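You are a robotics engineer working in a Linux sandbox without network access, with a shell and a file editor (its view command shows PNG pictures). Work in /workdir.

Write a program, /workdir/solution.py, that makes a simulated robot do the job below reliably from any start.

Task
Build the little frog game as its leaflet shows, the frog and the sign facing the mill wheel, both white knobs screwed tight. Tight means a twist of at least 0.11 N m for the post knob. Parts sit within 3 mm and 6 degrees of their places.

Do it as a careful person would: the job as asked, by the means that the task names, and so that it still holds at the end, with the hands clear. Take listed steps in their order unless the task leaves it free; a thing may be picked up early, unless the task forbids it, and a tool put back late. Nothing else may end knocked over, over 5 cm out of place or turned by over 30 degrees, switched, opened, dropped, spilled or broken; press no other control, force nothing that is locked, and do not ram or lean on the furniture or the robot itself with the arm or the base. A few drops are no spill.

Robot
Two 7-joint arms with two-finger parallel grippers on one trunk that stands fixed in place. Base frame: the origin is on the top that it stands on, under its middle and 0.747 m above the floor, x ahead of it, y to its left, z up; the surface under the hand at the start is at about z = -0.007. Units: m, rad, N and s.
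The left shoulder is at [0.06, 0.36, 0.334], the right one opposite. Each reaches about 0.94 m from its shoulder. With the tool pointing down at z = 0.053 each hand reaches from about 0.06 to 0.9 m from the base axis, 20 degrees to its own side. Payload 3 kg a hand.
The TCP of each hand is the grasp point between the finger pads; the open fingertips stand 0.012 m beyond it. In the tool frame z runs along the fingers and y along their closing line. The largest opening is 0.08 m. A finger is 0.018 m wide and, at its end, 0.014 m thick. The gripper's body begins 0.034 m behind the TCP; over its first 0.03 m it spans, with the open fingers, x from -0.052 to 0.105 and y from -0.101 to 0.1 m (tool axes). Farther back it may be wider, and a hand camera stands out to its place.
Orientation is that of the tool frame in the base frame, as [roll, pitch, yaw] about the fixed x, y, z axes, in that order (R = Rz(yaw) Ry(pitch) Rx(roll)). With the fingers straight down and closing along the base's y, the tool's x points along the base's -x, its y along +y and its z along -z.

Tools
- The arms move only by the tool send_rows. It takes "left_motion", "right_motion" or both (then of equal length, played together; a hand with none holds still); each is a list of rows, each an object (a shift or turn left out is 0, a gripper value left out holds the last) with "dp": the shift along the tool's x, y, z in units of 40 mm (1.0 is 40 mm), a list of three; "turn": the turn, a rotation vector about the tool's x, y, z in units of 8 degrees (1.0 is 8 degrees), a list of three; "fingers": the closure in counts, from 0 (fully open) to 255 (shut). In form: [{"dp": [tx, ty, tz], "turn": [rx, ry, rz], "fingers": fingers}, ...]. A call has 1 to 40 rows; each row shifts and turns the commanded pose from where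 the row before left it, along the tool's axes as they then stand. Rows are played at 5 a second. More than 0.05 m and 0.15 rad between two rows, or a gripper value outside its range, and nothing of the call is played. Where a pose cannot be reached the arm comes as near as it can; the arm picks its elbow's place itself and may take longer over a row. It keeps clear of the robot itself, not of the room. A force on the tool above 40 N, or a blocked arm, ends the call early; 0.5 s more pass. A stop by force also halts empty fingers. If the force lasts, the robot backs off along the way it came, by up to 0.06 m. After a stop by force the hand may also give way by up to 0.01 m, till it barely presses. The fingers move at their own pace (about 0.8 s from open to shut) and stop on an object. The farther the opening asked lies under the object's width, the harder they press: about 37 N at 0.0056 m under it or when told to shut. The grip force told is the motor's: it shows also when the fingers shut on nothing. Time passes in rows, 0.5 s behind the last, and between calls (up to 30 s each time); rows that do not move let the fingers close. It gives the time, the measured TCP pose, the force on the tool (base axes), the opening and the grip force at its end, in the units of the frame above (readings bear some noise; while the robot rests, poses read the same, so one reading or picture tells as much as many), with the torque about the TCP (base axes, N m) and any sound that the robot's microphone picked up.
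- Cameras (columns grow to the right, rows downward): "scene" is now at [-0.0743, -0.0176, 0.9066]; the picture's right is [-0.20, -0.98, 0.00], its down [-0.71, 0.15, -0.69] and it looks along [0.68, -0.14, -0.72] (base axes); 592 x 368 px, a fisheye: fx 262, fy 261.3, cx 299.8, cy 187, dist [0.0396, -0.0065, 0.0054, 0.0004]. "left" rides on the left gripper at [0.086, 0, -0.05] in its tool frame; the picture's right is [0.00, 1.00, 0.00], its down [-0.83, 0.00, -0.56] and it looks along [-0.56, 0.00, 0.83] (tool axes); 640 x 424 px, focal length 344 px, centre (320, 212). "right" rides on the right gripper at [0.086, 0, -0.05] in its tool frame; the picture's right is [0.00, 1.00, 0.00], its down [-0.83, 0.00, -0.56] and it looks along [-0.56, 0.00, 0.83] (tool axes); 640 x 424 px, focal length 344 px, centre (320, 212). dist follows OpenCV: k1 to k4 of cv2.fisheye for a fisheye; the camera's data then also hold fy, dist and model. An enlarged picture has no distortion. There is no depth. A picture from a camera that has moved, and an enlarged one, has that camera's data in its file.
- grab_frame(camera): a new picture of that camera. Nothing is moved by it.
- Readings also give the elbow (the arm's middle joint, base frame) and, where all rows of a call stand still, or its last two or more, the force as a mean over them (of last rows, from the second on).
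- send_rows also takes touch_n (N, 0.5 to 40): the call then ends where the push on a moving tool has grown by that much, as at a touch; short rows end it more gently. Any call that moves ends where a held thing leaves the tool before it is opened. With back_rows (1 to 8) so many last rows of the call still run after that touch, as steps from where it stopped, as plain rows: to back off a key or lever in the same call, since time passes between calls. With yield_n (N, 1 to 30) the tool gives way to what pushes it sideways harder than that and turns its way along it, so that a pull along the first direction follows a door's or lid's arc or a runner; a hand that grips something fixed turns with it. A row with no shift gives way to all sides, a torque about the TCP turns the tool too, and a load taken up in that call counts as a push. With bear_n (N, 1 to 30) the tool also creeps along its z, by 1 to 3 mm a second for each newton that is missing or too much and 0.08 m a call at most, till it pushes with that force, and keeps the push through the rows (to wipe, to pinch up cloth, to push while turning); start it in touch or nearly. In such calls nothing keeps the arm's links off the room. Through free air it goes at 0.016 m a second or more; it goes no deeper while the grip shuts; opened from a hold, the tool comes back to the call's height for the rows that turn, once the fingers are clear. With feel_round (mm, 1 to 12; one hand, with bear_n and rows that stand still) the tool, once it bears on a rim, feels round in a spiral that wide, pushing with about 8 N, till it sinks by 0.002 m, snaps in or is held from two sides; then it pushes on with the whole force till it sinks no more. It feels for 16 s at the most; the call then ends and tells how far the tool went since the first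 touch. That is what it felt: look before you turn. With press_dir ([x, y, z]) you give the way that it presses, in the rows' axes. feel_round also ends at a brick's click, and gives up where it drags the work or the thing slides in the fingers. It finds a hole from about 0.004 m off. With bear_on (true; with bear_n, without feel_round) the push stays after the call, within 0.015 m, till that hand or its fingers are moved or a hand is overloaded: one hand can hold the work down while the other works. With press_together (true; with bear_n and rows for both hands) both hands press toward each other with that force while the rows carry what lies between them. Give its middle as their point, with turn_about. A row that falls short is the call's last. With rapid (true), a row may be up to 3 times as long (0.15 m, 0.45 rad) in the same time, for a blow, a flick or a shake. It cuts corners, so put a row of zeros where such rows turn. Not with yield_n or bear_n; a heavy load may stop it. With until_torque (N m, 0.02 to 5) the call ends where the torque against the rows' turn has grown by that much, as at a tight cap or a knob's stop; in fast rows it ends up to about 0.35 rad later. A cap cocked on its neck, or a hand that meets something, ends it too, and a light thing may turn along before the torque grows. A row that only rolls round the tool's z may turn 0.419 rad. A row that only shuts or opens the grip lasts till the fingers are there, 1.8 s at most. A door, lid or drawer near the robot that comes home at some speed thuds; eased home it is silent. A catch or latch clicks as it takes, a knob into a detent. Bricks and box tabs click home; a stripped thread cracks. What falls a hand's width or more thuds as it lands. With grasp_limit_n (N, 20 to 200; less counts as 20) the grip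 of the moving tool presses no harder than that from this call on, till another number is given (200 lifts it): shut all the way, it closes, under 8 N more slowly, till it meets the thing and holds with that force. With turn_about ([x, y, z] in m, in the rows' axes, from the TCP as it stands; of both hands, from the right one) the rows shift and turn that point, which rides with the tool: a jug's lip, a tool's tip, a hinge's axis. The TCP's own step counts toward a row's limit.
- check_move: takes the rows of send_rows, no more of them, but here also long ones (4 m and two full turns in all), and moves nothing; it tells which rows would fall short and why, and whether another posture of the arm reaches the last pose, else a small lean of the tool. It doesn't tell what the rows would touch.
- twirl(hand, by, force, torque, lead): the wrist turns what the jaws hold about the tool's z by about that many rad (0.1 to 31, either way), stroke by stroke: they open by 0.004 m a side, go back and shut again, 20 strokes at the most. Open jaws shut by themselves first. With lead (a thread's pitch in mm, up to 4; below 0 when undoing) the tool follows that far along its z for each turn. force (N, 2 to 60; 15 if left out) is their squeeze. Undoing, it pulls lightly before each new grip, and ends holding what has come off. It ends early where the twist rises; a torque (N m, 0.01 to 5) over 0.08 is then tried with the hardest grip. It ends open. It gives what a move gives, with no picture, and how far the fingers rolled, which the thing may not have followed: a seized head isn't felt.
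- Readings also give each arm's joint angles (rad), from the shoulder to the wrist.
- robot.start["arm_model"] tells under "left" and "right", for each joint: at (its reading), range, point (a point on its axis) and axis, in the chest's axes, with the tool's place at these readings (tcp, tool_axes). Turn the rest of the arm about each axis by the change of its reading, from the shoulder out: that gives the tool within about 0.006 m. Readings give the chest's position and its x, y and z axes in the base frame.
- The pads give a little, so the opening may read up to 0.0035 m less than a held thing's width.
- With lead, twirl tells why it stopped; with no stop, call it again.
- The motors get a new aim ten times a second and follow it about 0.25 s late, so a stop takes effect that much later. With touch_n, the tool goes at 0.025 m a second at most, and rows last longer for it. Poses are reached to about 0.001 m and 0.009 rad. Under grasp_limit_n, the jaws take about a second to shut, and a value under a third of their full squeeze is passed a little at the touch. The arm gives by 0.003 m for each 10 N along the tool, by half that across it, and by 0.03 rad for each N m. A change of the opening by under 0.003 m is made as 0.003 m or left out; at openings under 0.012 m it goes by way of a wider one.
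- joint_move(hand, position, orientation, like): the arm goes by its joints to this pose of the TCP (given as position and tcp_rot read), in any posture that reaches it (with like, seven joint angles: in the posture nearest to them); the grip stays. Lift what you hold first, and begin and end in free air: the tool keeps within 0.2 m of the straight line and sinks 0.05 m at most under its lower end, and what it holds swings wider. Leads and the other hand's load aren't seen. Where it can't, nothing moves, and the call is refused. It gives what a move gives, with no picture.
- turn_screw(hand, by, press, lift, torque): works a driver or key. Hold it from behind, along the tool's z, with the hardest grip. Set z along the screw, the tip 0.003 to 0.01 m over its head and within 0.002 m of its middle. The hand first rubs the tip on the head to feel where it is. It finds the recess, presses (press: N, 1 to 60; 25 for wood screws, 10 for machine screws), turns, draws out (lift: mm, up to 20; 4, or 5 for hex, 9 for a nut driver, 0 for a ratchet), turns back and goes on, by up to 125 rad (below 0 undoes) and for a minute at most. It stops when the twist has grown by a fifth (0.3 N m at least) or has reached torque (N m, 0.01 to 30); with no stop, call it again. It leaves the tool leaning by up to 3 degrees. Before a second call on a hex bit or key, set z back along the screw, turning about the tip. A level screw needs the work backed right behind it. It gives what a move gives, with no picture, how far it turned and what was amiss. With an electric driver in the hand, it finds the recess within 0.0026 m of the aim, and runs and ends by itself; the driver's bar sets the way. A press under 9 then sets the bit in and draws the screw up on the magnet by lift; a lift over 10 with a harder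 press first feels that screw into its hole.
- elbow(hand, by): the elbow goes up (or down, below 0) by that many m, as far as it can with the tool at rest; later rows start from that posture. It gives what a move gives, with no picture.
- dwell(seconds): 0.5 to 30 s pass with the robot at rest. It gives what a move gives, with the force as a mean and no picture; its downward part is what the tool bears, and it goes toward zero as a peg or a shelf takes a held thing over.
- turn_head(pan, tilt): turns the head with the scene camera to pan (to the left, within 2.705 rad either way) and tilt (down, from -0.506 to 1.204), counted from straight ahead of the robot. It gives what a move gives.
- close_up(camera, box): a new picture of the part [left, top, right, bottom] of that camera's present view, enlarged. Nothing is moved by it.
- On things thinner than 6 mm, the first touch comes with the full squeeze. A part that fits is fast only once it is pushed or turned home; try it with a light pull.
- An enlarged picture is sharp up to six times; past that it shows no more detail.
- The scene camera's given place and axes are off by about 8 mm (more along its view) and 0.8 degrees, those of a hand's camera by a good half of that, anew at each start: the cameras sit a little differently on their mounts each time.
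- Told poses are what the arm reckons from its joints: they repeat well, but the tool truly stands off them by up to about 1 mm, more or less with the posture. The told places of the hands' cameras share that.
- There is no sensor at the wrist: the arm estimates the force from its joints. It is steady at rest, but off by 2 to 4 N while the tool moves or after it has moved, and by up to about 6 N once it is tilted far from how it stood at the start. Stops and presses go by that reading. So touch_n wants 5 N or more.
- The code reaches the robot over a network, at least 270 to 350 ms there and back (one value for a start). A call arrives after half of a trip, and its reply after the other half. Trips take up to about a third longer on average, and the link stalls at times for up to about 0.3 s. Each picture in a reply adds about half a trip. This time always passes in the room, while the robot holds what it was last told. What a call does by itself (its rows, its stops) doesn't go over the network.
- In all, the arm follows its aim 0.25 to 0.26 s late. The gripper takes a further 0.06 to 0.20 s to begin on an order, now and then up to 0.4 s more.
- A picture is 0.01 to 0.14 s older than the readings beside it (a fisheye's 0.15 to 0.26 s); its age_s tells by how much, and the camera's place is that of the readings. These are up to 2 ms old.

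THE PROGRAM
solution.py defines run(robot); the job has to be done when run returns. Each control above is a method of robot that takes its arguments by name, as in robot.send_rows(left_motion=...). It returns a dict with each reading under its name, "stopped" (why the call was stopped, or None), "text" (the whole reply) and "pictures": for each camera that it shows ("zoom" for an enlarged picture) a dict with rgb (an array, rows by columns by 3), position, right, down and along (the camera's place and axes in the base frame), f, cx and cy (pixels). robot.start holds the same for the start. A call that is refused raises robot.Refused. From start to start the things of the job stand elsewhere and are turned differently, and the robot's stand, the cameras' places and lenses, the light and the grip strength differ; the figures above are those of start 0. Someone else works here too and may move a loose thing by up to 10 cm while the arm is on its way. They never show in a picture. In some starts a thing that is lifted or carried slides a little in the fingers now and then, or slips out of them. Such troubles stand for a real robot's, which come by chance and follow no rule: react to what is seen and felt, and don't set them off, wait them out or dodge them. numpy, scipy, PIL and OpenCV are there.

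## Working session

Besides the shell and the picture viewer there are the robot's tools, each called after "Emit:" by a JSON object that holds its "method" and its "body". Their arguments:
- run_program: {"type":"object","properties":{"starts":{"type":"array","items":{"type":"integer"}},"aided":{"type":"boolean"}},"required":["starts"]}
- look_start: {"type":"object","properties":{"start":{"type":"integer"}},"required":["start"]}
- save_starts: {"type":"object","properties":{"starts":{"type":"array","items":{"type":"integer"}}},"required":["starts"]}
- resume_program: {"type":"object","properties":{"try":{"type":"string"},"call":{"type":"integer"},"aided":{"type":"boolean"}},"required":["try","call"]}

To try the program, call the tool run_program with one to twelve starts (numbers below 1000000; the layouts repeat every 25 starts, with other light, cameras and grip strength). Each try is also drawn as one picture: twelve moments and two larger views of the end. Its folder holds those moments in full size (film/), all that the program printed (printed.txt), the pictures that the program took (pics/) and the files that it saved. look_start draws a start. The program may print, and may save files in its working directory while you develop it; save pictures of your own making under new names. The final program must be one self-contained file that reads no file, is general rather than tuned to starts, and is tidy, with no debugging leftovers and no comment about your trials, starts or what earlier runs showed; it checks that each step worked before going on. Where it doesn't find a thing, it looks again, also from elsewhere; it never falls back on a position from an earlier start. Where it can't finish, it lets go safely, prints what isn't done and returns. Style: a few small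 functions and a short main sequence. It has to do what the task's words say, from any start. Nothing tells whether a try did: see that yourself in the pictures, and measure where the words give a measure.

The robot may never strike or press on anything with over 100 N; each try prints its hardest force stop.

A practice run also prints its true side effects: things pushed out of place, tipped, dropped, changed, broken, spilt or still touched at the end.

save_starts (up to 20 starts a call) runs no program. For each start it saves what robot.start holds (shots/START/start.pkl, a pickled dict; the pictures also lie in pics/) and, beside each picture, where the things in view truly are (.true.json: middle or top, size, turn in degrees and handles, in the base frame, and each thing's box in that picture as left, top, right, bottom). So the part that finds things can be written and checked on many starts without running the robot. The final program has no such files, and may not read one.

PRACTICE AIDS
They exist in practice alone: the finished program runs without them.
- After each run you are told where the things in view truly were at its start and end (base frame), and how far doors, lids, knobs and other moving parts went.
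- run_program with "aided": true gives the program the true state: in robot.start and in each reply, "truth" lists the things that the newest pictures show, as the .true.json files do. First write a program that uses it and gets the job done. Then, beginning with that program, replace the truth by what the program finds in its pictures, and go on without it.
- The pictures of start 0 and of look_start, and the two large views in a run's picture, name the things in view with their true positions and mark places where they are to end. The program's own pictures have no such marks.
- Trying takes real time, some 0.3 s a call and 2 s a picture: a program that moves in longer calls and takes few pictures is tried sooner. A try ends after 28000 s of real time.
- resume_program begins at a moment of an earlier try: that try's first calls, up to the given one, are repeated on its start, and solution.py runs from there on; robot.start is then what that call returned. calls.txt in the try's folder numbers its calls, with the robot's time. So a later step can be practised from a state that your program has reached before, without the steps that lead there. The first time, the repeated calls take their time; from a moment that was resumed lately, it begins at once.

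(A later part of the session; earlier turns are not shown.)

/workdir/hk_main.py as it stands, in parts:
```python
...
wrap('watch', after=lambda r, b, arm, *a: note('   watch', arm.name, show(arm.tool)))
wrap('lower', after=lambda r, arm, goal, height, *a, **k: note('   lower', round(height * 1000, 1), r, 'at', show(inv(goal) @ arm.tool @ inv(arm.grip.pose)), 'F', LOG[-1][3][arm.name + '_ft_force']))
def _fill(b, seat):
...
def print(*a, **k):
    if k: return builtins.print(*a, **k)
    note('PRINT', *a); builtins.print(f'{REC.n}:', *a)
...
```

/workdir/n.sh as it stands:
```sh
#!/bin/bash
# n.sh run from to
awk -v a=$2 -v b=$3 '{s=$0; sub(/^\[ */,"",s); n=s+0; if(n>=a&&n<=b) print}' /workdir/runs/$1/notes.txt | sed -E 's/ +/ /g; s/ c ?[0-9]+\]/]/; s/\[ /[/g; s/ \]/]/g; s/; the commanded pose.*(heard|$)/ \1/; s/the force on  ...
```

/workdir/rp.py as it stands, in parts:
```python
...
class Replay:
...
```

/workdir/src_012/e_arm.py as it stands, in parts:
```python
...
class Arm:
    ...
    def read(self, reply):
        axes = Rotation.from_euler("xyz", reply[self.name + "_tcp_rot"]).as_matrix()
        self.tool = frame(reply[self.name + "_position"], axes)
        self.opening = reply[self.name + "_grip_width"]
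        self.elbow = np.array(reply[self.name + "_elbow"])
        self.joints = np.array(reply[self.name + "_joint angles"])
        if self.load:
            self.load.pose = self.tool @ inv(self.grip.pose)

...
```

Emit:
{"method": "run_program", "body": {"starts": [1,2,4,5,6,7,8,10,11]}}

```text
start 1: the program ran to its end; ended at 1301 s after 540 calls; force stops 0; side effects: none; picture: runs/012_start1/film.png
truly, at the start (base frame, m): frog game case middle [0.317, -0.026, 0.084], turned -86.0 degrees; sign panel middle [0.428, 0.245, 0.062], turned -89.0 degrees; side panel middle [0.308, 0.243, 0.027], turned -89.0 degrees; side panel middle [0.397, 0.247, 0.027], turned -89.0 degrees; brass frog middle [0.441, -0.259, 0.034], turned -87.0 degrees; brass bridge middle [0.323, -0.234, 0.028], turned -43.0 degrees; brass bridge middle [0.318, -0.375, 0.028], turned -87.0 degrees; mill wheel middle [0.38, -0.317, 0.029], turned -87.0 degrees; brass sun middle [0.453, -0.368, 0.04], turned -87.0 degrees; post knob middle [0.298, -0.319, 0.023], turned -174.0 degrees; post knob middle [0.4, -0.387, 0.023], turned 77.0 degrees; figure board middle [0.386, -0.317, 0.017], turned -87.0 degrees; pump piston leaflet middle [0.678, -0.292, 0.131], turned -89.0 degrees
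truly, at the end (base frame, m): frog game case middle [0.317, -0.026, 0.084], turned -86.0 degrees; sign panel middle [0.425, -0.019, 0.113], turned -87.0 degrees; side panel middle [0.324, -0.143, 0.078], turned -176.0 degrees; side panel middle [0.31, 0.092, 0.078], turned -176.0 degrees; brass frog middle [0.35, -0.024, 0.085], turned -87.0 degrees; brass bridge middle [0.266, -0.099, 0.079], turned -86.0 degrees; brass bridge middle [0.257, 0.04, 0.079], turned -86.0 degrees; mill wheel middle [0.262, -0.029, 0.08], turned -86.0 degrees; brass sun middle [0.425, -0.019, 0.189], turned -87.0 degrees; post knob middle [0.417, 0.099, 0.174], turned -158.0 degrees; post knob middle [0.432, -0.137, 0.174], turned 80.0 degrees
540: The frog game is built.

start 2: the program ran to its end; ended at 1068 s after 581 calls; force stops 0; side effects: none; picture: runs/012_start2/film.png
truly, at the start (base frame, m): frog game case middle [0.316, 0.041, 0.084], turned -90.0 degrees; sign panel middle [0.394, 0.314, 0.063], turned -90.0 degrees; side panel middle [0.274, 0.313, 0.028], turned -90.0 degrees; side panel middle [0.367, 0.291, 0.028], turned 88.0 degrees; brass frog middle [0.381, -0.174, 0.034], turned -88.0 degrees; brass bridge middle [0.25, -0.218, 0.028], turned 142.0 degrees; brass bridge middle [0.26, -0.324, 0.024], turned 95.0 degrees; mill wheel middle [0.32, -0.231, 0.03], turned -88.0 degrees; brass sun middle [0.392, -0.284, 0.041], turned -88.0 degrees; post knob middle [0.318, -0.153, 0.024], turned -88.0 degrees; post knob middle [0.213, -0.277, 0.019], turned -92.0 degrees; pump piston leaflet middle [0.595, -0.243, 0.131], turned -93.0 degrees; frog game leaflet middle [0.595, 0.277, 0.131], turned -94.0 degrees; figure board middle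 [0.325, -0.231, 0.018], turned -88.0 degrees
truly, at the end (base frame, m): frog game case middle [0.316, 0.041, 0.084], turned -90.0 degrees; sign panel middle [0.394, 0.314, 0.063], turned -90.0 degrees; side panel middle [0.274, 0.313, 0.028], turned -90.0 degrees; side panel middle [0.367, 0.291, 0.028], turned 88.0 degrees; brass frog middle [0.349, 0.041, 0.085], turned -91.0 degrees; brass bridge middle [0.261, -0.029, 0.079], turned 90.0 degrees; brass bridge middle [0.341, -0.426, 0.006], turned -60.0 degrees; mill wheel middle [0.261, 0.042, 0.081], turned -90.0 degrees; brass sun middle [0.419, -0.282, 0.041], turned -82.0 degrees; post knob middle [0.329, -0.16, 0.024], turned -83.0 degrees; post knob middle [0.222, -0.278, 0.015], turned -94.0 degrees
101: Trouble: the mill wheel slipped from the fingers.
285: Trouble: the bridge slipped from the fingers.
414: Trouble: the bridge slipped from the fingers.
581: Not fitted: bridge, side panel, side panel, sign, sun, knob, knob.

start 4: the program ran to its end; ended at 1377 s after 549 calls; force stops 0; side effects: none; picture: runs/012_start4/film.png
truly, at the start (base frame, m): frog game case middle [0.361, 0.077, 0.082], turned -82.0 degrees; sign panel middle [0.381, 0.351, 0.061], turned -83.0 degrees; side panel middle [0.261, 0.337, 0.026], turned -83.0 degrees; side panel middle [0.321, 0.344, 0.026], turned -83.0 degrees; brass frog middle [0.474, -0.098, 0.03], turned 64.0 degrees; brass bridge middle [0.299, -0.197, 0.026], turned -66.0 degrees; brass bridge middle [0.315, -0.271, 0.026], turned 98.0 degrees; mill wheel middle [0.38, -0.199, 0.028], turned -75.0 degrees; brass sun middle [0.462, -0.233, 0.039], turned -75.0 degrees; post knob middle [0.36, -0.124, 0.022],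 turned -75.0 degrees; post knob middle [0.411, -0.292, 0.022], turned 139.0 degrees; pump piston leaflet middle [0.684, -0.158, 0.129], turned -83.0 degrees; figure board middle [0.385, -0.197, 0.016], turned -75.0 degrees; frog game leaflet middle [0.581, 0.387, 0.129], turned -87.0 degrees
truly, at the end (base frame, m): frog game case middle [0.36, 0.077, 0.082], turned -82.0 degrees; sign panel middle [0.466, 0.092, 0.112], turned -82.0 degrees; side panel middle [0.378, -0.04, 0.077], turned -172.0 degrees; side panel middle [0.343, 0.194, 0.077], turned -172.0 degrees; brass frog middle [0.393, 0.081, 0.083], turned -82.0 degrees; brass bridge middle [0.316, -0.001, 0.077], turned -82.0 degrees; brass bridge middle [0.296, 0.138, 0.077], turned 98.0 degrees; mill wheel middle [0.307, 0.068, 0.079], turned -82.0 degrees; brass sun middle [0.467, 0.093, 0.188], turned -82.0 degrees; post knob middle [0.484, -0.025, 0.173], turned -84.0 degrees; post knob middle [0.45, 0.209, 0.173], turned 177.0 degrees
549: The frog game is built.

start 5: the program ran to its end; ended at 1060 s after 486 calls; force stops 0; side effects: none; picture: runs/012_start5/film.png
truly, at the start (base frame, m): frog game case middle [0.313, 0.101, 0.077], turned -170.0 degrees; sign panel middle [0.401, 0.375, 0.056], turned -83.0 degrees; side panel middle [0.282, 0.36, 0.021], turned -83.0 degrees; side panel middle [0.341, 0.368, 0.021], turned -83.0 degrees; brass frog middle [0.471, -0.097, 0.027], turned -129.0 degrees; brass bridge middle [0.316, -0.083, 0.021], turned 106.0 degrees; brass bridge middle [0.28, -0.191, 0.017], turned -24.0 degrees; mill wheel middle [0.378, -0.161, 0.023], turned -85.0 degrees; brass sun middle [0.453, -0.21, 0.034], turned -85.0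 degrees; post knob middle [0.371, -0.084, 0.017], turned -85.0 degrees; post knob middle [0.386, -0.239, 0.017], turned -85.0 degrees; frog game leaflet middle [0.56, 0.329, 0.125], turned -87.0 degrees; figure board middle [0.383, -0.161, 0.011], turned -85.0 degrees; panel rack middle [0.341, 0.368, 0.003], turned -83.0 degrees; pump piston leaflet middle [0.686, -0.142, 0.125], turned -85.0 degrees
truly, at the end (base frame, m): frog game case middle [0.313, 0.101, 0.077], turned -170.0 degrees; sign panel middle [0.401, 0.375, 0.056], turned -83.0 degrees; side panel middle [0.282, 0.36, 0.021], turned -83.0 degrees; side panel middle [0.341, 0.368, 0.021], turned -83.0 degrees; brass frog middle [0.319, 0.069, 0.078], turned -171.0 degrees; brass bridge middle [0.235, 0.143, 0.072], turned -170.0 degrees; brass bridge middle [0.341, -0.375, -0.001], turned -101.0 degrees; mill wheel middle [0.304, 0.155, 0.074], turned 10.0 degrees; brass sun middle [0.453, -0.209, 0.034], turned -85.0 degrees; post knob middle [0.371, -0.084, 0.017], turned -85.0 degrees; post knob middle [0.385, -0.239, 0.017], turned -85.0 degrees
260: Trouble: the left hand was stopped on its way.
486: Not fitted: bridge, side panel, side panel, sign, sun, knob, knob.

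start 6: the program ran to its end; ended at 994 s after 574 calls; force stops 0; side effects: none; picture: runs/012_start6/film.png
truly, at the start (base frame, m): frog game case middle [0.317, -0.002, 0.081], turned -80.0 degrees; sign panel middle [0.388, 0.284, 0.059], turned -82.0 degrees; side panel middle [0.269, 0.268, 0.024], turned -82.0 degrees; side panel middle [0.303, 0.258, 0.024], turned -86.0 degrees; brass frog middle [0.443, -0.202, 0.031], turned -76.0 degrees; brass bridge middle [0.274, -0.186, 0.025], turned -23.0 degrees; brass bridge middle [0.264, -0.31, 0.025], turned 94.0 degrees; mill wheel middle [0.348, -0.266, 0.027], turned -88.0 degrees; brass sun middle [0.42, -0.319, 0.037], turned -88.0 degrees; post knob middle [0.346, -0.188, 0.02], turned -88.0 degrees; post knob middle [0.299, -0.384, 0.017], turned 155.0 degrees; pump piston leaflet middle [0.67, -0.237, 0.128], turned -84.0 degrees; frog game leaflet middle [0.583, 0.297, 0.128], turned -86.0 degrees; figure board middle [0.353, -0.266, 0.014], turned -88.0 degrees
truly, at the end (base frame, m): frog game case middle [0.317, -0.002, 0.081], turned -80.0 degrees; sign panel middle [0.322, 0.408, 0.059], turned -44.0 degrees; side panel middle [0.561, -0.331, 0.0], turned -84.0 degrees; side panel middle [0.324, 0.285, 0.016], turned -44.0 degrees; brass frog middle [0.35, 0.003, 0.082], turned -81.0 degrees; brass bridge middle [0.275, -0.081, 0.076], turned -80.0 degrees; brass bridge middle [0.252, 0.057, 0.076], turned 100.0 degrees; mill wheel middle [0.264, -0.011, 0.078], turned -80.0 degrees; brass sun middle [0.42, -0.319, 0.037], turned -88.0 degrees; post knob middle [0.346, -0.188, 0.02], turned -88.0 degrees; post knob middle [0.299, -0.384, 0.017], turned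 155.0 degrees
215: Trouble: the side panel cannot be gripped.
237: Trouble: the side panel cannot be gripped.
259: Trouble: the side panel cannot be gripped.
279: Trouble: the side panel cannot be gripped.
315: Trouble: the side panel cannot be gripped.
351: Trouble: the side panel cannot be gripped.
387: Trouble: the side panel cannot be gripped.
456: Trouble: the side panel slipped from the fingers.
521: Trouble: the fingers met something on their way to the side panel.
557: Trouble: the fingers met something on their way to the side panel.
574: Not fitted: side panel, side panel, sign, sun, knob, knob.

start 7: the program ran to its end; ended at 1850 s after 1262 calls; force stops 1, the hardest at 57 N; side effects: none; picture: runs/012_start7/film.png
truly, at the start (base frame, m): frog game case middle [0.323, 0.101, 0.077], turned -87.0 degrees; sign panel middle [0.41, 0.368, 0.056], turned -91.0 degrees; side panel middle [0.29, 0.37, 0.021], turned -91.0 degrees; side panel middle [0.35, 0.369, 0.021], turned -91.0 degrees; brass frog middle [0.431, -0.147, 0.027], turned 173.0 degrees; brass bridge middle [0.276, -0.108, 0.021], turned -93.0 degrees; brass bridge middle [0.23, -0.249, 0.012], turned 73.0 degrees; mill wheel middle [0.338, -0.166, 0.023], turned -93.0 degrees; brass sun middle [0.406, -0.224, 0.034], turned -93.0 degrees; post knob middle [0.314, -0.099, 0.017], turned 84.0 degrees; post knob middle [0.351, -0.244, 0.017], turned 19.0 degrees; pump piston leaflet middle [0.643, -0.177, 0.125], turned -91.0 degrees; frog game leaflet middle [0.623, 0.423, 0.125], turned -97.0 degrees; panel rack middle [0.35, 0.369, 0.003], turned -91.0 degrees; figure board middle [0.343, -0.166, 0.011], turned -93.0 degrees
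truly, at the end (base frame, m): frog game case middle [0.323, 0.101, 0.077], turned -87.0 degrees; sign panel middle [0.43, 0.106, 0.107], turned -87.0 degrees; side panel middle [0.329, -0.016, 0.072], turned -177.0 degrees; side panel middle [0.318, 0.219, 0.072], turned -177.0 degrees; brass frog middle [0.356, 0.103, 0.078], turned -88.0 degrees; brass bridge middle [0.265, 0.169, 0.072], turned -87.0 degrees; brass bridge middle [0.271, 0.028, 0.072], turned 93.0 degrees; mill wheel middle [0.262, 0.099, 0.072], turned -101.0 degrees; brass sun middle [0.431, 0.106, 0.183], turned -87.0 degrees; post knob middle [0.314, -0.099, 0.017], turned 84.0 degrees; post knob middle [0.351, -0.246, 0.017], turned 16.0 degrees
60: Trouble: the frog cannot be made out in the fingers.
284: Trouble: the frog slipped from the fingers.
689: Trouble: the knob slipped from the fingers.
708: The mill wheel is no longer in its seat.
751: Trouble: the right hand was stopped on its way.
791: Trouble: the right hand was stopped on its way.
838: Trouble: the right hand was stopped on its way.
886: Trouble: the right hand was stopped on its way.
939: Trouble: the right hand was stopped on its way.
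985: Trouble: the right hand was stopped on its way.
1034: Trouble: the right hand was stopped on its way.
1080: Trouble: the right hand was stopped on its way.
1135: Trouble: the right hand was stopped on its way.
1185: Trouble: the right hand was stopped on its way.
1238: Trouble: the right hand was stopped on its way.
1262: Not fitted: mill wheel, knob, knob.

start 8: the program ran to its end; ended at 1009 s after 501 calls; force stops 0; side effects: none; picture: runs/012_start8/film.png
truly, at the start (base frame, m): frog game case middle [0.355, 0.077, 0.077], turned -84.0 degrees; sign panel middle [0.418, 0.367, 0.055], turned -77.0 degrees; side panel middle [0.302, 0.34, 0.02], turned -77.0 degrees; side panel middle [0.36, 0.354, 0.02], turned -77.0 degrees; brass frog middle [0.503, -0.135, 0.024], turned 5.0 degrees; brass bridge middle [0.248, -0.207, -0.002], turned -42.0 degrees; brass bridge middle [0.507, -0.259, 0.012], turned -111.0 degrees; mill wheel middle [0.388, -0.181, 0.023], turned -84.0 degrees; brass sun middle [0.464, -0.228, 0.033], turned -84.0 degrees; post knob middle [0.347, -0.092, 0.016], turned 100.0 degrees; post knob middle [0.418, -0.296, 0.012], turned -32.0 degrees; pump piston leaflet middle [0.697, -0.158, 0.124], turned -84.0 degrees; figure board middle [0.394, -0.181, 0.01], turned -84.0 degrees; frog game leaflet middle [0.634, 0.399, 0.124], turned -85.0 degrees
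truly, at the end (base frame, m): frog game case middle [0.355, 0.078, 0.077], turned -84.0 degrees; sign panel middle [0.418, 0.367, 0.055], turned -77.0 degrees; side panel middle [0.302, 0.34, 0.02], turned -77.0 degrees; side panel middle [0.36, 0.354, 0.02], turned -77.0 degrees; brass frog middle [0.387, 0.082, 0.078], turned -84.0 degrees; brass bridge middle [0.26, -0.16, -0.002], turned 0.0 degrees; brass bridge middle [0.308, 0.003, 0.072], turned -84.0 degrees; mill wheel middle [0.3, 0.073, 0.074], turned -84.0 degrees; brass sun middle [0.466, -0.228, 0.033], turned -84.0 degrees; post knob middle [0.349, -0.091, 0.016], turned 99.0 degrees; post knob middle [0.419, -0.296, 0.012], turned -33.0 degrees
501: Not fitted: bridge, side panel, side panel, sign, sun, knob, knob.

start 10: the program ran to its end; ended at 3062 s after 3428 calls; force stops 9, the hardest at 59 N; side effects: none; picture: runs/012_start10/film.png
truly, at the start (base frame, m): frog game case middle [0.341, -0.012, 0.079], turned -92.0 degrees; sign panel middle [0.418, 0.256, 0.057], turned -92.0 degrees; side panel middle [0.298, 0.259, 0.022], turned -92.0 degrees; side panel middle [0.358, 0.257, 0.022], turned -92.0 degrees; brass frog middle [0.453, -0.234, 0.029], turned -31.0 degrees; brass bridge middle [0.278, -0.205, 0.023], turned -169.0 degrees; brass bridge middle [0.242, -0.354, 0.019], turned 150.0 degrees; mill wheel middle [0.339, -0.299, 0.025], turned -98.0 degrees; brass sun middle [0.401, -0.364, 0.035], turned -98.0 degrees; post knob middle [0.339, -0.233, 0.018], turned -79.0 degrees; post knob middle [0.328, -0.377, 0.018], turned -98.0 degrees; frog game leaflet middle [0.606, 0.281, 0.126], turned -92.0 degrees; pump piston leaflet middle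 [0.647, -0.291, 0.126], turned -92.0 degrees; figure board middle [0.345, -0.3, 0.012], turned -98.0 degrees
truly, at the end (base frame, m): frog game case middle [0.341, -0.012, 0.079], turned -92.0 degrees; sign panel middle [0.418, 0.256, 0.057], turned -92.0 degrees; side panel middle [0.337, -0.13, 0.073], turned 178.0 degrees; side panel middle [0.358, 0.258, 0.022], turned -92.0 degrees; brass frog middle [0.373, -0.013, 0.08], turned -91.0 degrees; brass bridge middle [0.284, -0.081, 0.074], turned -92.0 degrees; brass bridge middle [0.288, 0.059, 0.074], turned -92.0 degrees; mill wheel middle [0.286, -0.01, 0.076], turned -92.0 degrees; brass sun middle [0.402, -0.364, 0.035], turned -98.0 degrees; post knob middle [0.34, -0.233, 0.018], turned -79.0 degrees; post knob middle [0.329, -0.376, 0.018], turned -98.0 degrees; panel rack middle [0.358, 0.257, 0.005], turned -92.0 degrees; frog game leaflet middle [0.606, 0.281, 0.126], turned -92.0 degrees
288: Trouble: the left hand was stopped on its way.
533: Trouble: the side panel cannot be gripped.
539: Trouble: the left hand was stopped on its way.
808: Trouble: the side panel cannot be gripped.
814: Trouble: the left hand was stopped on its way.
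1076: Trouble: the side panel cannot be gripped.
1082: Trouble: the left hand was stopped on its way.
1330: Trouble: the side panel cannot be gripped.
1336: Trouble: the left hand was stopped on its way.
1393: Trouble: the right hand was stopped on its way.
1399: Trouble: the left hand was stopped on its way.
1451: Trouble: the right hand was stopped on its way.
1457: Trouble: the left hand was stopped on its way.
1499: Trouble: the side panel cannot be gripped.
1505: Trouble: the left hand was stopped on its way.
1536: Trouble: the fingers met something on their way to the side panel.
1542: Trouble: the left hand was stopped on its way.
1610: Trouble: the left hand was stopped on its way.
1714: Trouble: the side panel cannot be gripped.
1720: Trouble: the left hand was stopped on its way.
1747: The bridge is no longer in its seat.
1753: Trouble: the left hand was stopped on its way.
1812: Trouble: the left hand was stopped on its way.
1891: Trouble: the side panel cannot be gripped.
1897: Trouble: the left hand was stopped on its way.
2044: Trouble: the side panel cannot be gripped.
2050: Trouble: the left hand was stopped on its way.
2180: Trouble: the side panel cannot be gripped.
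2186: Trouble: the left hand was stopped on its way.
2316: Trouble: the side panel cannot be gripped.
2322: Trouble: the left hand was stopped on its way.
2430: Trouble: the side panel cannot be gripped.
2436: Trouble: the left hand was stopped on its way.
2579: Trouble: the fingers met something on their way to the side panel.
2585: Trouble: the left hand was stopped on its way.
2719: Trouble: the side panel cannot be gripped.
2725: Trouble: the left hand was stopped on its way.
2964: Trouble: the side panel cannot be gripped.
2970: Trouble: the left hand was stopped on its way.
3100: Trouble: the side panel cannot be gripped.
3106: Trouble: the left hand was stopped on its way.
3249: Trouble: the fingers met something on their way to the side panel.
3255: Trouble: the left hand was stopped on its way.
3402: Trouble: the fingers met something on their way to the side panel.
3408: Trouble: the left hand was stopped on its way.
3428: Not fitted: side panel, sign, sun, knob, knob.

start 11: the program ran to its end; ended at 1890 s after 1047 calls; force stops 0; side effects: none; picture: runs/012_start11/film.png
truly, at the start (base frame, m): frog game case middle [0.321, 0.131, 0.079], turned -173.0 degrees; sign panel middle [0.367, 0.423, 0.058], turned -74.0 degrees; side panel middle [0.252, 0.391, 0.023], turned -74.0 degrees; side panel middle [0.31, 0.407, 0.023], turned -74.0 degrees; brass frog middle [0.465, -0.075, 0.028], turned -139.0 degrees; brass bridge middle [0.268, -0.076, 0.023], turned 104.0 degrees; brass bridge middle [0.29, -0.237, 0.014], turned -16.0 degrees; mill wheel middle [0.354, -0.12, 0.025], turned -83.0 degrees; brass sun middle [0.43, -0.166, 0.036], turned -83.0 degrees; post knob middle [0.318, -0.037, 0.019], turned -173.0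 degrees; post knob middle [0.399, -0.231, 0.015], turned 157.0 degrees; pump piston leaflet middle [0.662, -0.094, 0.126], turned -83.0 degrees; figure board middle [0.359, -0.119, 0.013], turned -83.0 degrees; frog game leaflet middle [0.545, 0.417, 0.126], turned -86.0 degrees
truly, at the end (base frame, m): frog game case middle [0.322, 0.131, 0.079], turned -173.0 degrees; sign panel middle [0.336, 0.024, 0.109], turned -173.0 degrees; side panel middle [0.204, 0.118, 0.074], turned 97.0 degrees; side panel middle [0.438, 0.145, 0.074], turned 97.0 degrees; brass frog middle [0.326, 0.098, 0.08], turned -173.0 degrees; brass bridge middle [0.246, 0.177, 0.074], turned -173.0 degrees; brass bridge middle [0.384, 0.194, 0.074], turned -173.0 degrees; mill wheel middle [0.315, 0.186, 0.076], turned 7.0 degrees; brass sun middle [0.336, 0.024, 0.185], turned 7.0 degrees; post knob middle [0.217, 0.01, 0.17], turned 107.0 degrees; post knob middle [0.399, -0.231, 0.015], turned 157.0 degrees; frog game leaflet middle [0.545, 0.417, 0.126], turned -86.0 degrees
56: Trouble: the frog cannot be made out in the fingers.
60: Trouble: the frog slipped from the fingers.
564: Trouble: the knob did not come tight.
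618: Trouble: the knob did not come tight.
658: Trouble: the knob did not come tight.
698: Trouble: the knob did not come tight.
738: Trouble: the knob did not come tight.
778: Trouble: the knob did not come tight.
819: Trouble: the knob did not come tight.
859: Trouble: the knob did not come tight.
899: Trouble: the knob did not come tight.
939: Trouble: the knob did not come tight.
979: Trouble: the knob did not come tight.
1019: Trouble: the knob did not come tight.
1047: Not fitted: knob, knob.
```

```bash
cd /workdir && python st.py runs/012_start{1,2,4,5,6,8,11} | cut -c1-1500; python st.py runs/012_start7 runs/012_start10 | cut -c1-1300
```

```text
012_start1 c202 |0@36 frog R1+ |1@78 mill L17+ |2@120 brid L0+ |3@162 brid L15+ |4@203 side R1+ |5@247 side ASIDE L0 |6@275 side L15+ |7@325 sign L0+ |8@369 sun R0+ |9@410 knob R1+ |10@459 knob L1+ "frog game is built."
012_start2 c316 |0@36 frog L0+ |1@81 mill L15 "the mill wheel slipped from the fingers." |2@108 mill R34+ |3@154 brid L1+ |4@199 brid L25 LAY |5@228 brid R0 LAY |6@258 brid R0 LAY "the bridge slipped from the fingers." |7@297 brid R1 LAY |8@327 brid R25 LAY |9@359 brid R1 LAY |10@390 brid R0 "the bridge slipped from the fingers." |11@428 brid R0 LAY |12@459 brid R0 LAY |13@489 brid R25 LAY |14@521 brid R25 LAY |15@551 brid R25 LAY "fitted: bridge, side panel, side panel, sign,"
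012_start4 c242 |0@36 frog L13+ |1@80 mill L17+ |2@125 brid L0+ |3@169 brid L0+ |4@213 side R15+ |5@260 side ASIDE L0 |6@288 side R15+ |7@333 sign L0+ |8@378 sun R0+ |9@420 knob R2x |10@468 knob R1+ "frog game is built."
012_start5 c346 |0@36 frog R0+ |1@78 mill R16+ |2@123 brid R0+ |3@166 brid R5 LAY <184 send_rows stopped in row 4 (right hand): the arm was blocked (ar> |4@189 brid R8 LAY |5@216 brid L16 LAY |6@244 brid L15 "the left hand was stopped on its way." |7@273 brid R15 LAY |8@296 brid R4 LAY |9@323 brid R2 LAY |10@350 brid R15 LAY |11@378 brid L15 LAY |12@407 brid L15 LAY |13@434 brid R15 LAY |14@459 brid R25 LAY <481 send_rows stopped in row 6 (right hand): the arm was blocked (ar> "fitted: bridge, side panel, side panel, sign,"
012_start6 c421 |0@36 frog R0+ |1@78 mill L16+ [mill@116 0.54] |2@120 brid L0+ |3@164 brid L0+ |4@208 side "the side panel cannot be gripped." |5@228 side "the side panel cannot be gripped." |6@250 side "the side panel cannot be gripped." |7@272 side "the side panel cannot be gripped." |8@292 side "the side panel cannot be gripped." |9@328 side "the side panel cannot be gripped." |10@364 side "the side panel cannot be gripped." |11@400 side R0 LAY |12@433 side R45 "the side panel slipped from the fingers." |13@471 side ASIDE L15 |14@500 side L1 "the fingers met something on their way to the" |15@536 side R1 "the fingers met something on their way to the" "fitted: side panel, side panel, sign, sun, kn"
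012_start8 c220 |0@36 frog L25+ |1@80 mill L16+ |2@126 brid R15+ |3@168 brid L4 LAY |4@202 brid L1 LAY |5@228 brid L0 LAY |6@254 brid R16 LAY |7@281 brid R15 LAY |8@311 brid L14 LAY |9@341 brid L1 LAY |10@366 brid L1 LAY |11@392 brid L2 LAY |12@418 brid R31 LAY |13@444 brid L2 LAY |14@475 brid L1 LAY "fitted: bridge, side panel, side panel, sign,"
012_start11 c239 |0@34 frog R15 m0.31 "the frog cannot be made out in the fingers." LAY "the frog slipped from the fingers." |1@64 frog L4+ |2@108 mill R15+ |3@151 brid R1+ |4@194 brid L1+ |5@237 side ASIDE R1 |6@265 side R15+ |7@350 side ASIDE L0 |8@379 side L15+ |9@427 sign L0+ |10@476 sun R1+ |11@520 knob L1+ <563 twirl the grip shut on nothing> "the knob did not come tight." [sign@591 0.84LOST] |12@606 knob <617 twirl the grip shut on nothing> "the knob did not come tight." |13@646 knob <657 twirl the grip shut on nothing> "the knob did not come tight." |14@686 knob <697 twirl the grip shut on nothing> "the knob did not come tight." |15@726 knob <737 twirl the grip shut on nothing> "the knob did not come tight." |16@766 knob <777 twirl the grip shut on nothing> "the knob did not come tight." |17@807 knob <818 twirl the grip shut on nothing> "the knob did not come tight." |18@847 knob <858 twirl the grip shut on nothing> "the knob did not come tight." |19@887 knob <898 twirl the grip shut on nothing> "the knob did not come tight." |20@927 knob <938 twirl the grip shut on nothing> "the knob did not come tight." |21@967 knob <978 twirl the grip shut on nothing> "the knob did not come tight." |22@1007 knob <1018 twirl the grip shut on nothing> "the knob did not come tight." "fitted: knob, knob."
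012_start7 c833 |0@36 frog R1 m0.26 "the frog cannot be made out in the fingers." LAY <64 send_rows stopped in row 20 (right hand): the force on the tool > |1@71 frog R9 LAY |2@98 frog R21 LAY |3@125 frog R9 LAY |4@152 frog R9 LAY |5@179 frog R7 LAY |6@222 frog R8 LAY |7@265 frog R39 "the frog slipped from the fingers." |8@288 frog R16+ |9@335 mill L16+ |10@382 brid L15+ |11@429 brid R15+ |12@472 side R15+ |13@516 side ASIDE L1 |14@543 side R14+ |15@587 sign L0+ |16@633 sun R1+ |17@675 knob L5 "the knob slipped from the fingers." [mill@699 0.44LOST] [mill@708 0.59LOST] "mill wheel is no longer in its seat." |18@729 mill R44 "the right hand was stopped on its way." |19@775 mill R44 "the right hand was stopped on its way." |20@816 mill R43 "the right hand was stopped on its way." |21@862 mill R44 "the right hand was stopped on its way." |22@911 mill R44 "the right hand was stopped on its way." |23@963 mill R44 "the right hand was stopped on its way." |24@1010 mill R44 "the right hand was stopped on its way." |25@1058 mill R44 "the right hand was stopped on its way." |26@1105 mill R44 "the right hand was stopped on its way." |27@1159 mill R44 "the right hand was stopped on its way." |28@1210 mill R44 "the right hand was stopped on its way." "fitted: mill wheel, knob, knob."
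012_start10 c1263 |0@36 frog R2+ |1@81 mill L16+ |2@126 brid L0+ |3@172 brid L19+ "the left hand was stopped on its way." |4@289 side "the side panel cannot be gripped." "the left hand was stopped on its way." |5@552 side "the side panel cannot be gripped." "the left hand was stopped on its way." |6@827 side "the side panel cannot be gripped." "the left hand was stopped on its way." |7@1095 side "the side panel cannot be gripped." "the left hand was stopped on its way." |8@1349 side R14 <1390 send_rows stopped in row 5 (left hand): the force on the tool pa> <1392 send_rows stopped in row 3 (right hand): the force on the tool p> <1393 send_rows stopped in row 3 (right hand): the force on the tool p> "the right hand was stopped on its way." "the left hand was stopped on its way." LAY <1401 send_rows stopped in row 3 (left hand): the force on the tool pa> <1404 send_rows stopped in row 5 (left hand): the force on the tool pa> |9@1420 side R17 <1449 send_rows stopped in row 9 (right hand): the force on the tool p> <1450 send_rows stopped in row 5 (left hand): the force on the tool pa> <1451 send_rows stopped in row 5 (left hand): the force on the tool pa> "the right hand was stopped on its way." "the left hand was stopped on its way." LAY <1459 send_rows stopped in row 4 (right hand)
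```

```bash
cd /workdir && ./n.sh 012_start11 520 646; ./n.sh 012_start11 34 64
```

```text
[520 873s] SNAP 11 knob
[526 873s] TAKE knob left cost 1.2 grip [0. 0. 24.] [180. 0. -150.] lean 1 open 48
[531 905s] look [341.9 -300.7 -4.9] [-0. 0. -149.9] ch [-0. 0.5 -0.4] [-1.3 -0.5 0.] 0.93
[533 908s] look [342. -300.6 -4.9] [-0. 0. -149.9] ch [-0.1 0. -0.] [0. -0. -0.] 0.94
[536 916s] held 0.0299
[536 916s] GOAL [216.5 9.7 155.1] [0. -0. -143.2]
[540 925s] watch right [395.2 -203.4 406.6] [179.9 28. -49.7]
[543 925s] meas [-0. -0.7 30.8] [-0.3 -0.3 -0.] ch [1. -0.2 -0.7] [-0.1 -0.1 0.] 0.78 1 
[547 929s] meas [0. -0.4 14.1] [0. 0.2 -0.1] ch [-0.7 0.2 0.2] [0. 0.1 0.] 0.83 1 
[549 933s] lower 7.0 True at [0.5 1. 7.] [0.1 0.2 -0.1] F [0.7, -0.2, 0.5]
[552 933s] meas [0.1 0.3 6.4] [-1.3 1.4 -0.1] ch [-0.5 -0.7 -0.6] [-1.4 1.2 -0.] 0.87 1 
[559 998s] twirl 12.008 6 [0.2164, 0.0093, 0.184]
[560 1051s] twirl 12.008 6 [0.2165, 0.0092, 0.1821]
[561 1093s] twirl 12.008 5 [0.2165, 0.0095, 0.182]
[562 1126s] twirl 1.484 4 [0.2168, 0.0095, 0.1838]
[562 1126s] stop: twirl the twist at the wrist rose to the torque asked for
[563 1155s] twirl 1.065 3 [0.2164, 0.0109, 0.1985]
[563 1155s] stop: twirl the grip shut on nothing
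[564 1157s] PRINT Trouble: the knob did not come tight.
[573 1171s] sits frog [-0.1 0.2 0.3] [1.5 -0.6 0.1] 0.76 2 
[576 1171s] sits mill wheel [-0.4 -1.1 0.5] [15.2 -1.9 -1.8] 0.82 3 
[579 1171s] sits bridge [-0.5 -1.6 1.3] [-0.8 -0.1 0.3] 0.93 1 
[582 1171s] sits bridge [-0.4 -0.9 1.3] [-0.7 0.3 0.6] 0.92 1 
[585 1171s] sits side panel [-1.7 -0. -0.] [0.1 0. -0.] 0.93 1 
[588 1171s] sits side panel [-1.1 0.1 0.4] [0.4 0. -0.1] 0.97 1 
[591 1171s] sits sign [-3.2 0.1 -2.1] [0.2 1.2 0.2] 0.84 1 LOST
[594 1188s] watch left [428.4 285.7 332.8] [179.8 28. 69.8]
[597 1193s] watch right [429.4 -237.6 333.1] [-179.8 28. -70.]
[600 1193s] sits sign [-0.7 0.2 -0.1] [0.2 0.2 0.1] 0.92 1 
[606 1203s] sits sun [-0.2 1.7 0.1] [1.5 -0.2 -1.] 0.96 1 
[606 1203s] SNAP 12 knob
[611 1203s] search knob 1 [0.22 0.01] [216.5 10. 156.] [-0.3 -0.9 -173.2] 0.82
[617 1241s] twirl 0.541 1 [0.2157, 0.0087, 0.1981]
[617 1241s] stop: twirl the grip shut on nothing
[618 1243s] PRINT Trouble: the knob did not come tight.
[625 1252s] sits frog [-0.1 -0.3 0.6] [0.9 -0.6 0.2] 0.73 2 
[628 1252s] sits mill wheel [-0.3 -1.1 0.5] [15.3 -1.8 -1.8] 0.85 3 
[631 1252s] sits bridge [-0.5 -2. 1.4] [-1.5 -0. 0.6] 0.91 1 
[634 1252s] sits bridge [-0.2 -0.3 0.8] [-0.3 0.3 0.6] 0.95 1 
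[637 1252s] sits side panel [-1.9 -0. -0.] [0.1 0.1 -0.] 0.93 1 
[640 1252s] sits side panel [-1.1 -0. 0.3] [0.4 0. -0.1] 0.97 1 
[643 1252s] sits sign [-1. -0.1 -0.2] [0.2 0. 0.1] 0.89 1 
[646 1252s] sits sun [-0.2 1.8 0.1] [1.5 -0.1 -0.8] 0.96 1 
[646 1252s] SNAP 13 knob
[34 59s] at case [320.8 130.9 -4.9] [0. -0. -173.2]
[34 59s] at sign [368. 423.5 3.1] [0.1 -0.1 -74.3]
[34 59s] at side panel [252.5 391.3 2.9] [-0.2 0.1 105.8]
[34 59s] at side panel [310.3 407.6 2.8] [-0.4 0.1 105.7]
[34 59s] at knob [398.5 -223.8 2.2] [-26.4 2.7 -167.2]
[34 59s] at knob [318. -36.5 5.2] [-0.1 -0.6 -62.9]
[34 59s] at frog [459.4 -76.8 2.7] [-7.9 -13. -139.]
[34 59s] at sun [431.3 -165.7 4.1] [0.7 0.1 -83.6]
[34 59s] at mill wheel [353.9 -118.5 28.] [-14.6 4.9 95.4]
[34 59s] at bridge [290.8 -235.9 -4.6] [0. -0.5 -16.5]
[34 59s] at bridge [268. -75.2 5.2] [0.9 -0.4 104.3]
[34 59s] at leaflet [454.7 408.1 -4.9] [-0. 0. -84.8]
[34 59s] at leaflet [568.9 -105. -4.9] [-0. -0. -83.5]
[34 59s] at figure board [361.4 -117.8 -4.9] [-0. -0. -83.5]
[34 59s] at panel rack [312.8 406.4 -4.9] [0. -0. -74.3]
[34 59s] SNAP 0 frog
[40 59s] TAKE frog right cost 0.9 grip [0. 4. 27.] [180. 0. 90.] lean 15 open 55
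[44 111s] look [460. -77.4 2.6] [-7.8 -12.9 -139.] ch [-0.1 0.8 0.] [0.1 0.2 -0.] 0.76
[46 113s] look [459.8 -77.7 2.7] [-8.1 -12.9 -138.7] ch [0.3 0.1 0.1] [-0.3 0. 0.3] 0.75
[49 122s] held 0.0382
[49 122s] GOAL [325. 96.2 55.1] [0. -0. -173.2]
[53 131s] watch left [459.3 257. 273.] [-179.6 27.8 50.2]
[56 131s] meas [-0.2 -0. 25.9] [-0.3 0. 0.] ch [0. 0. 0.] [0. 0. 0.] 0.31 10 
[56 131s] PRINT Trouble: the frog cannot be made out in the fingers.
[58 140s] LAY
[60 142s] stop: row 3 (right hand): the held thing left the tool 
[60 142s] PRINT Trouble: the frog slipped from the fingers.
[64 151s] SNAP 1 frog
```

```bash
cd /workdir && cat why.py rp.py mont.py ed.py
```

```text
exec(open('rp.py').read())
for a in sys.argv[1:]:
    run,ns=a.split(':'); r=Replay(run)
    for n in map(int,ns.split(',')):
        e=r.log[n]; h=e[2].get('hand') or [k for k in e[2] if 'motion' in k][0].split('_')[0]; rep=e[3]
        ex=[l for l in rep['text'].splitlines() if not l.startswith(('left_','right_','time_s','chest','head','left joints allow','right joints allow'))]
        print(run,n,e[1],h,len(e[2].get(h+'_motion',[])),rep.get(h+'_position'),np.round(np.degrees(rep.get(h+'_tcp_rot',0))),rep.get(h+'_joint angles'),rep.get(h+'_elbow'),' '.join(ex)[:400])
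"""offline helpers: exec(open('rp.py').read())"""
import sys, glob, os, json
exec(''.join(open(f).read() for f in sorted(glob.glob('/workdir/src/*.py'))))
exec(open('/workdir/harness.py').read())
NOTES=sys.stdout
def sheet(ims,cols,name='v/a.png',s=1,crop=0):
    if crop: ims=[i[:,max(0,(i.shape[1]-crop)//2):(i.shape[1]+crop)//2] for i in ims]
    h=max(i.shape[0] for i in ims); w=max(i.shape[1] for i in ims);o=[]
    for i in ims:
        c=np.zeros((h,w,3),np.uint8); c[:i.shape[0],:i.shape[1]]=i;o.append(c)
    while len(o)%cols: o.append(np.zeros((h,w,3),np.uint8))
    g=np.vstack([np.hstack(o[i:i+cols]) for i in range(0,len(o),cols)])
    cv2.imwrite(name,g if s==1 else cv2.resize(g,None,fx=s,fy=s,interpolation=cv2.INTER_AREA))
class Done(BaseException): pass
class Replay:
    class Refused(Exception): pass
    def __init__(self,run,n=None):
        self.dir=f'/workdir/runs/{run}'; d=pickle.load(open(self.dir+'/log.pkl','rb'))
        self.log={e[0]:e for e in d['log']}; self.snaps=d['snaps']; self.n0=min(self.log)
        self.n=self.n0 if n is None else n; self.t=0
        self.files=sorted(glob.glob(self.dir+'/pics/*.png'),key=lambda f:int(os.path.basename(f).split('_')[0]))
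        self.files=[f for f in self.files if not os.path.basename(f).startswith('000')]
        withpics=[k for k,e in self.log.items() if k>self.n0 and isinstance(e[3],dict) and e[3].get('pictures')]
        self.file=dict(zip(withpics[::-1],self.files[::-1]))
        self.start=self.reply(self.n0) if self.n0==0 else {}
    def reply(self,n):
        r=dict(self.log[n][3])
        r['pictures']={k:{**p,'rgb':cv2.imread(self.file[n] if n else f'{self.dir}/pics/000_{k}.png')[:,:,::-1].copy()} for k,p in r.get('pictures',{}).items()}
        return r
    def view(self,n,mounts,doubt=1.2e-3):
        p=self.reply(n)['pictures']['zoom']; return View(p,told_pose(p)@mounts[self.log[n][2]['camera']],doubt)
    def __getattr__(self,name):
        def call(**kw):
            self.n+=1
            if self.n not in self.log or self.log[self.n][1]!=name: raise Done(f'{self.n} {name}')
            return self.reply(self.n)
        return call
def bench_at(run,k):
    global REC
    r=Replay(run); s=r.snaps[k]; r.n=s['n']; REC=r
    return r,restore(r,s)
def truth(s): return json.load(open(f'/workdir/shots/{s}/pics/000_scene.true.json'))['things']
import sys, cv2, numpy as np, os
# mont.py out cols rot files...   env: S scale, CROP central crop width
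out,cols,rot=sys.argv[1],int(sys.argv[2]),int(sys.argv[3])
S=float(os.environ.get('S',1)); CR=int(os.environ.get('CROP',0))
ims=[cv2.imread(f) for f in sys.argv[4:]]
if CR: ims=[i[:,max(0,(i.shape[1]-CR)//2):(i.shape[1]+CR)//2] for i in ims]
if rot: ims=[np.ascontiguousarray(i[::-1,::-1]) for i in ims]
if S!=1: ims=[cv2.resize(i,None,fx=S,fy=S,interpolation=cv2.INTER_AREA) for i in ims]
h=max(i.shape[0] for i in ims); w=max(i.shape[1] for i in ims)
o=[]
for i,f in zip(ims,sys.argv[4:]):
    c=np.zeros((h,w,3),np.uint8); c[:i.shape[0],:i.shape[1]]=i
    cv2.putText(c,'/'.join(f.split('/')[-2:])[-30:],(3,12),0,0.4,(0,255,255),1); o.append(c)
while len(o)%cols: o.append(np.zeros((h,w,3),np.uint8))
cv2.imwrite(out,np.vstack([np.hstack(o[i:i+cols]) for i in range(0,len(o),cols)]))
def sub(f,a,b,n=1):
    f='/workdir/'+f; s=open(f).read(); assert s.count(a)==n,(f,s.count(a),a[:60]); open(f,'w').write(s.replace(a,b))
def fn(f,name,new):
    """replace a top-level def/class (or method, by indentation)"""
    import re
    f='/workdir/'+f; s=open(f).read()
    m=re.search(r'^( *)(def|class) '+name+r'\b.*\n((\1 +.*|)\n)*',s,re.M); assert m,name
    old=m.group(0); tail=old[len(old.rstrip('\n')):]
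    open(f,'w').write(s[:m.start()]+(new.strip('\n')+tail if new.strip() else '')+s[m.end():])
```

```bash
cd /workdir && cat > e1.py <<'E'
exec(open('rp.py').read())
for run in sorted(glob.glob('runs/01[12]_*')):
    r=Replay(run.split('/')[-1])
    for n,e in r.log.items():
        if e[1]=='twirl' and (n<620):
            h=e[2]['hand'];rep=e[3]
            ex=[l for l in rep['text'].splitlines() if not l.startswith(('left_','right_','time_s','chest','head','left joints allow','right joints allow'))]
            print(run[5:],n,h[0],e[2]['torque'],rep[h+'_position'][2],rep[h+'_grip_width'],rep[h+'_ft_force'][2],' '.join(ex).replace('the twist at the wrist rose to the torque asked for','TORQUE')[:130])
E
python e1.py
```

```text
011_start0 483 r 0.2 0.1815 0.0476 -0.2 fingers rolled: 12.008 strokes: 5
011_start0 484 r 0.2 0.1795 0.0476 0.5 fingers rolled: 12.008 strokes: 5
011_start0 485 r 0.2 0.1775 0.0476 0.2 fingers rolled: 12.008 strokes: 5
011_start0 486 r 0.2 0.1772 0.0476 0.8 fingers rolled: 1.536 strokes: 3 stopped: TORQUE
011_start0 487 r 0.2 0.177 0.0479 0.3 fingers rolled: 0.035 strokes: 2 stopped: TORQUE
011_start0 532 r 0.2 0.1828 0.0473 0.5 fingers rolled: 12.008 strokes: 5
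011_start0 533 r 0.2 0.1803 0.0465 0.7 fingers rolled: 12.008 strokes: 5
011_start0 534 r 0.2 0.1789 0.0473 0.2 fingers rolled: 12.008 strokes: 5
011_start0 535 r 0.2 0.1793 0.047 -0.7 fingers rolled: 1.518 strokes: 3 stopped: TORQUE
011_start0 536 r 0.2 0.1798 0.0468 1.1 fingers rolled: 0.017 strokes: 2 stopped: TORQUE
011_start9 509 r 0.2 0.182 0.0476 0.7 fingers rolled: 12.008 strokes: 5
011_start9 510 r 0.2 0.1813 0.0474 -0.1 fingers rolled: 12.008 strokes: 5
011_start9 511 r 0.2 0.1798 0.0474 0.3 fingers rolled: 12.008 strokes: 5
011_start9 512 r 0.2 0.1804 0.0476 -1.2 fingers rolled: 1.536 strokes: 4 stopped: TORQUE
011_start9 513 r 0.2 0.1809 0.0467 -0.9 fingers rolled: 0.035 strokes: 2 stopped: TORQUE
011_start9 558 r 0.2 0.1825 0.0481 0.5 fingers rolled: 12.008 strokes: 5
011_start9 559 r 0.2 0.1798 0.0481 -1.5 fingers rolled: 12.008 strokes: 5
011_start9 560 r 0.2 0.1777 0.0478 -0.7 fingers rolled: 12.008 strokes: 5
011_start9 561 r 0.2 0.1772 0.0476 0.4 fingers rolled: 1.641 strokes: 4 stopped: TORQUE
011_start9 562 r 0.2 0.1772 0.0478 -2.6 fingers rolled: 0.035 strokes: 2 stopped: TORQUE
012_start1 446 r 0.2 0.1855 0.0477 1.0 fingers rolled: 12.008 strokes: 5
012_start1 447 r 0.2 0.1831 0.0477 -0.6 fingers rolled: 12.008 strokes: 5
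012_start1 448 r 0.2 0.1809 0.0477 -0.8 fingers rolled: 12.008 strokes: 5
012_start1 449 r 0.2 0.1807 0.0477 -1.2 fingers rolled: 1.536 strokes: 3 stopped: TORQUE
012_start1 451 r 0.2 0.1824 0.048 -0.8 fingers rolled: 0.035 strokes: 2 stopped: TORQUE
012_start1 496 l 0.2 0.1854 0.0477 0.7 fingers rolled: 12.008 strokes: 5
012_start1 497 l 0.2 0.1829 0.0477 1.4 fingers rolled: 12.008 strokes: 5
012_start1 498 l 0.2 0.1805 0.0477 -0.1 fingers rolled: 12.008 strokes: 5
012_start1 500 l 0.2 0.1822 0.0477 -0.7 fingers rolled: 1.536 strokes: 3 stopped: TORQUE
012_start1 501 l 0.2 0.1816 0.0477 -1.4 fingers rolled: 0.559 strokes: 2 stopped: TORQUE
012_start11 559 l 0.2 0.184 0.0471 0.0 fingers rolled: 12.008 strokes: 6
012_start11 560 l 0.2 0.1821 0.0474 -1.1 fingers rolled: 12.008 strokes: 6
012_start11 561 l 0.2 0.182 0.0467 -0.3 fingers rolled: 12.008 strokes: 5
012_start11 562 l 0.2 0.1838 0.0455 -1.0 fingers rolled: 1.484 strokes: 4 stopped: TORQUE
012_start11 563 l 0.2 0.1985 0.0 -0.2 fingers rolled: 1.065 strokes: 3 stopped: the grip shut on nothing
012_start11 617 r 0.2 0.1981 0.0 0.5 fingers rolled: 0.541 strokes: 1 stopped: the grip shut on nothing
012_start4 456 r 0.2 0.1854 0.0477 0.2 fingers rolled: 12.008 strokes: 6
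012_start4 457 r 0.2 0.1827 0.0477 -1.0 fingers rolled: 12.008 strokes: 6
012_start4 458 r 0.2 0.1806 0.0477 -0.2 fingers rolled: 12.008 strokes: 5
012_start4 459 r 0.2 0.18 0.0477 -0.6 fingers rolled: 1.484 strokes: 3 stopped: TORQUE
012_start4 460 r 0.2 0.1798 0.048 0.1 fingers rolled: 0.035 strokes: 2 stopped: TORQUE
012_start4 506 r 0.2 0.1846 0.0477 -1.7 fingers rolled: 12.008 strokes: 5
012_start4 507 r 0.2 0.1832 0.0477 0.2 fingers rolled: 12.008 strokes: 5
012_start4 508 r 0.2 0.1811 0.0477 0.9 fingers rolled: 12.008 strokes: 5
012_start4 509 r 0.2 0.1802 0.0475 -1.1 fingers rolled: 1.1 strokes: 4 stopped: TORQUE
012_start4 510 r 0.2 0.1799 0.0478 -0.3 fingers rolled: 0.017 strokes: 2 stopped: TORQUE
```

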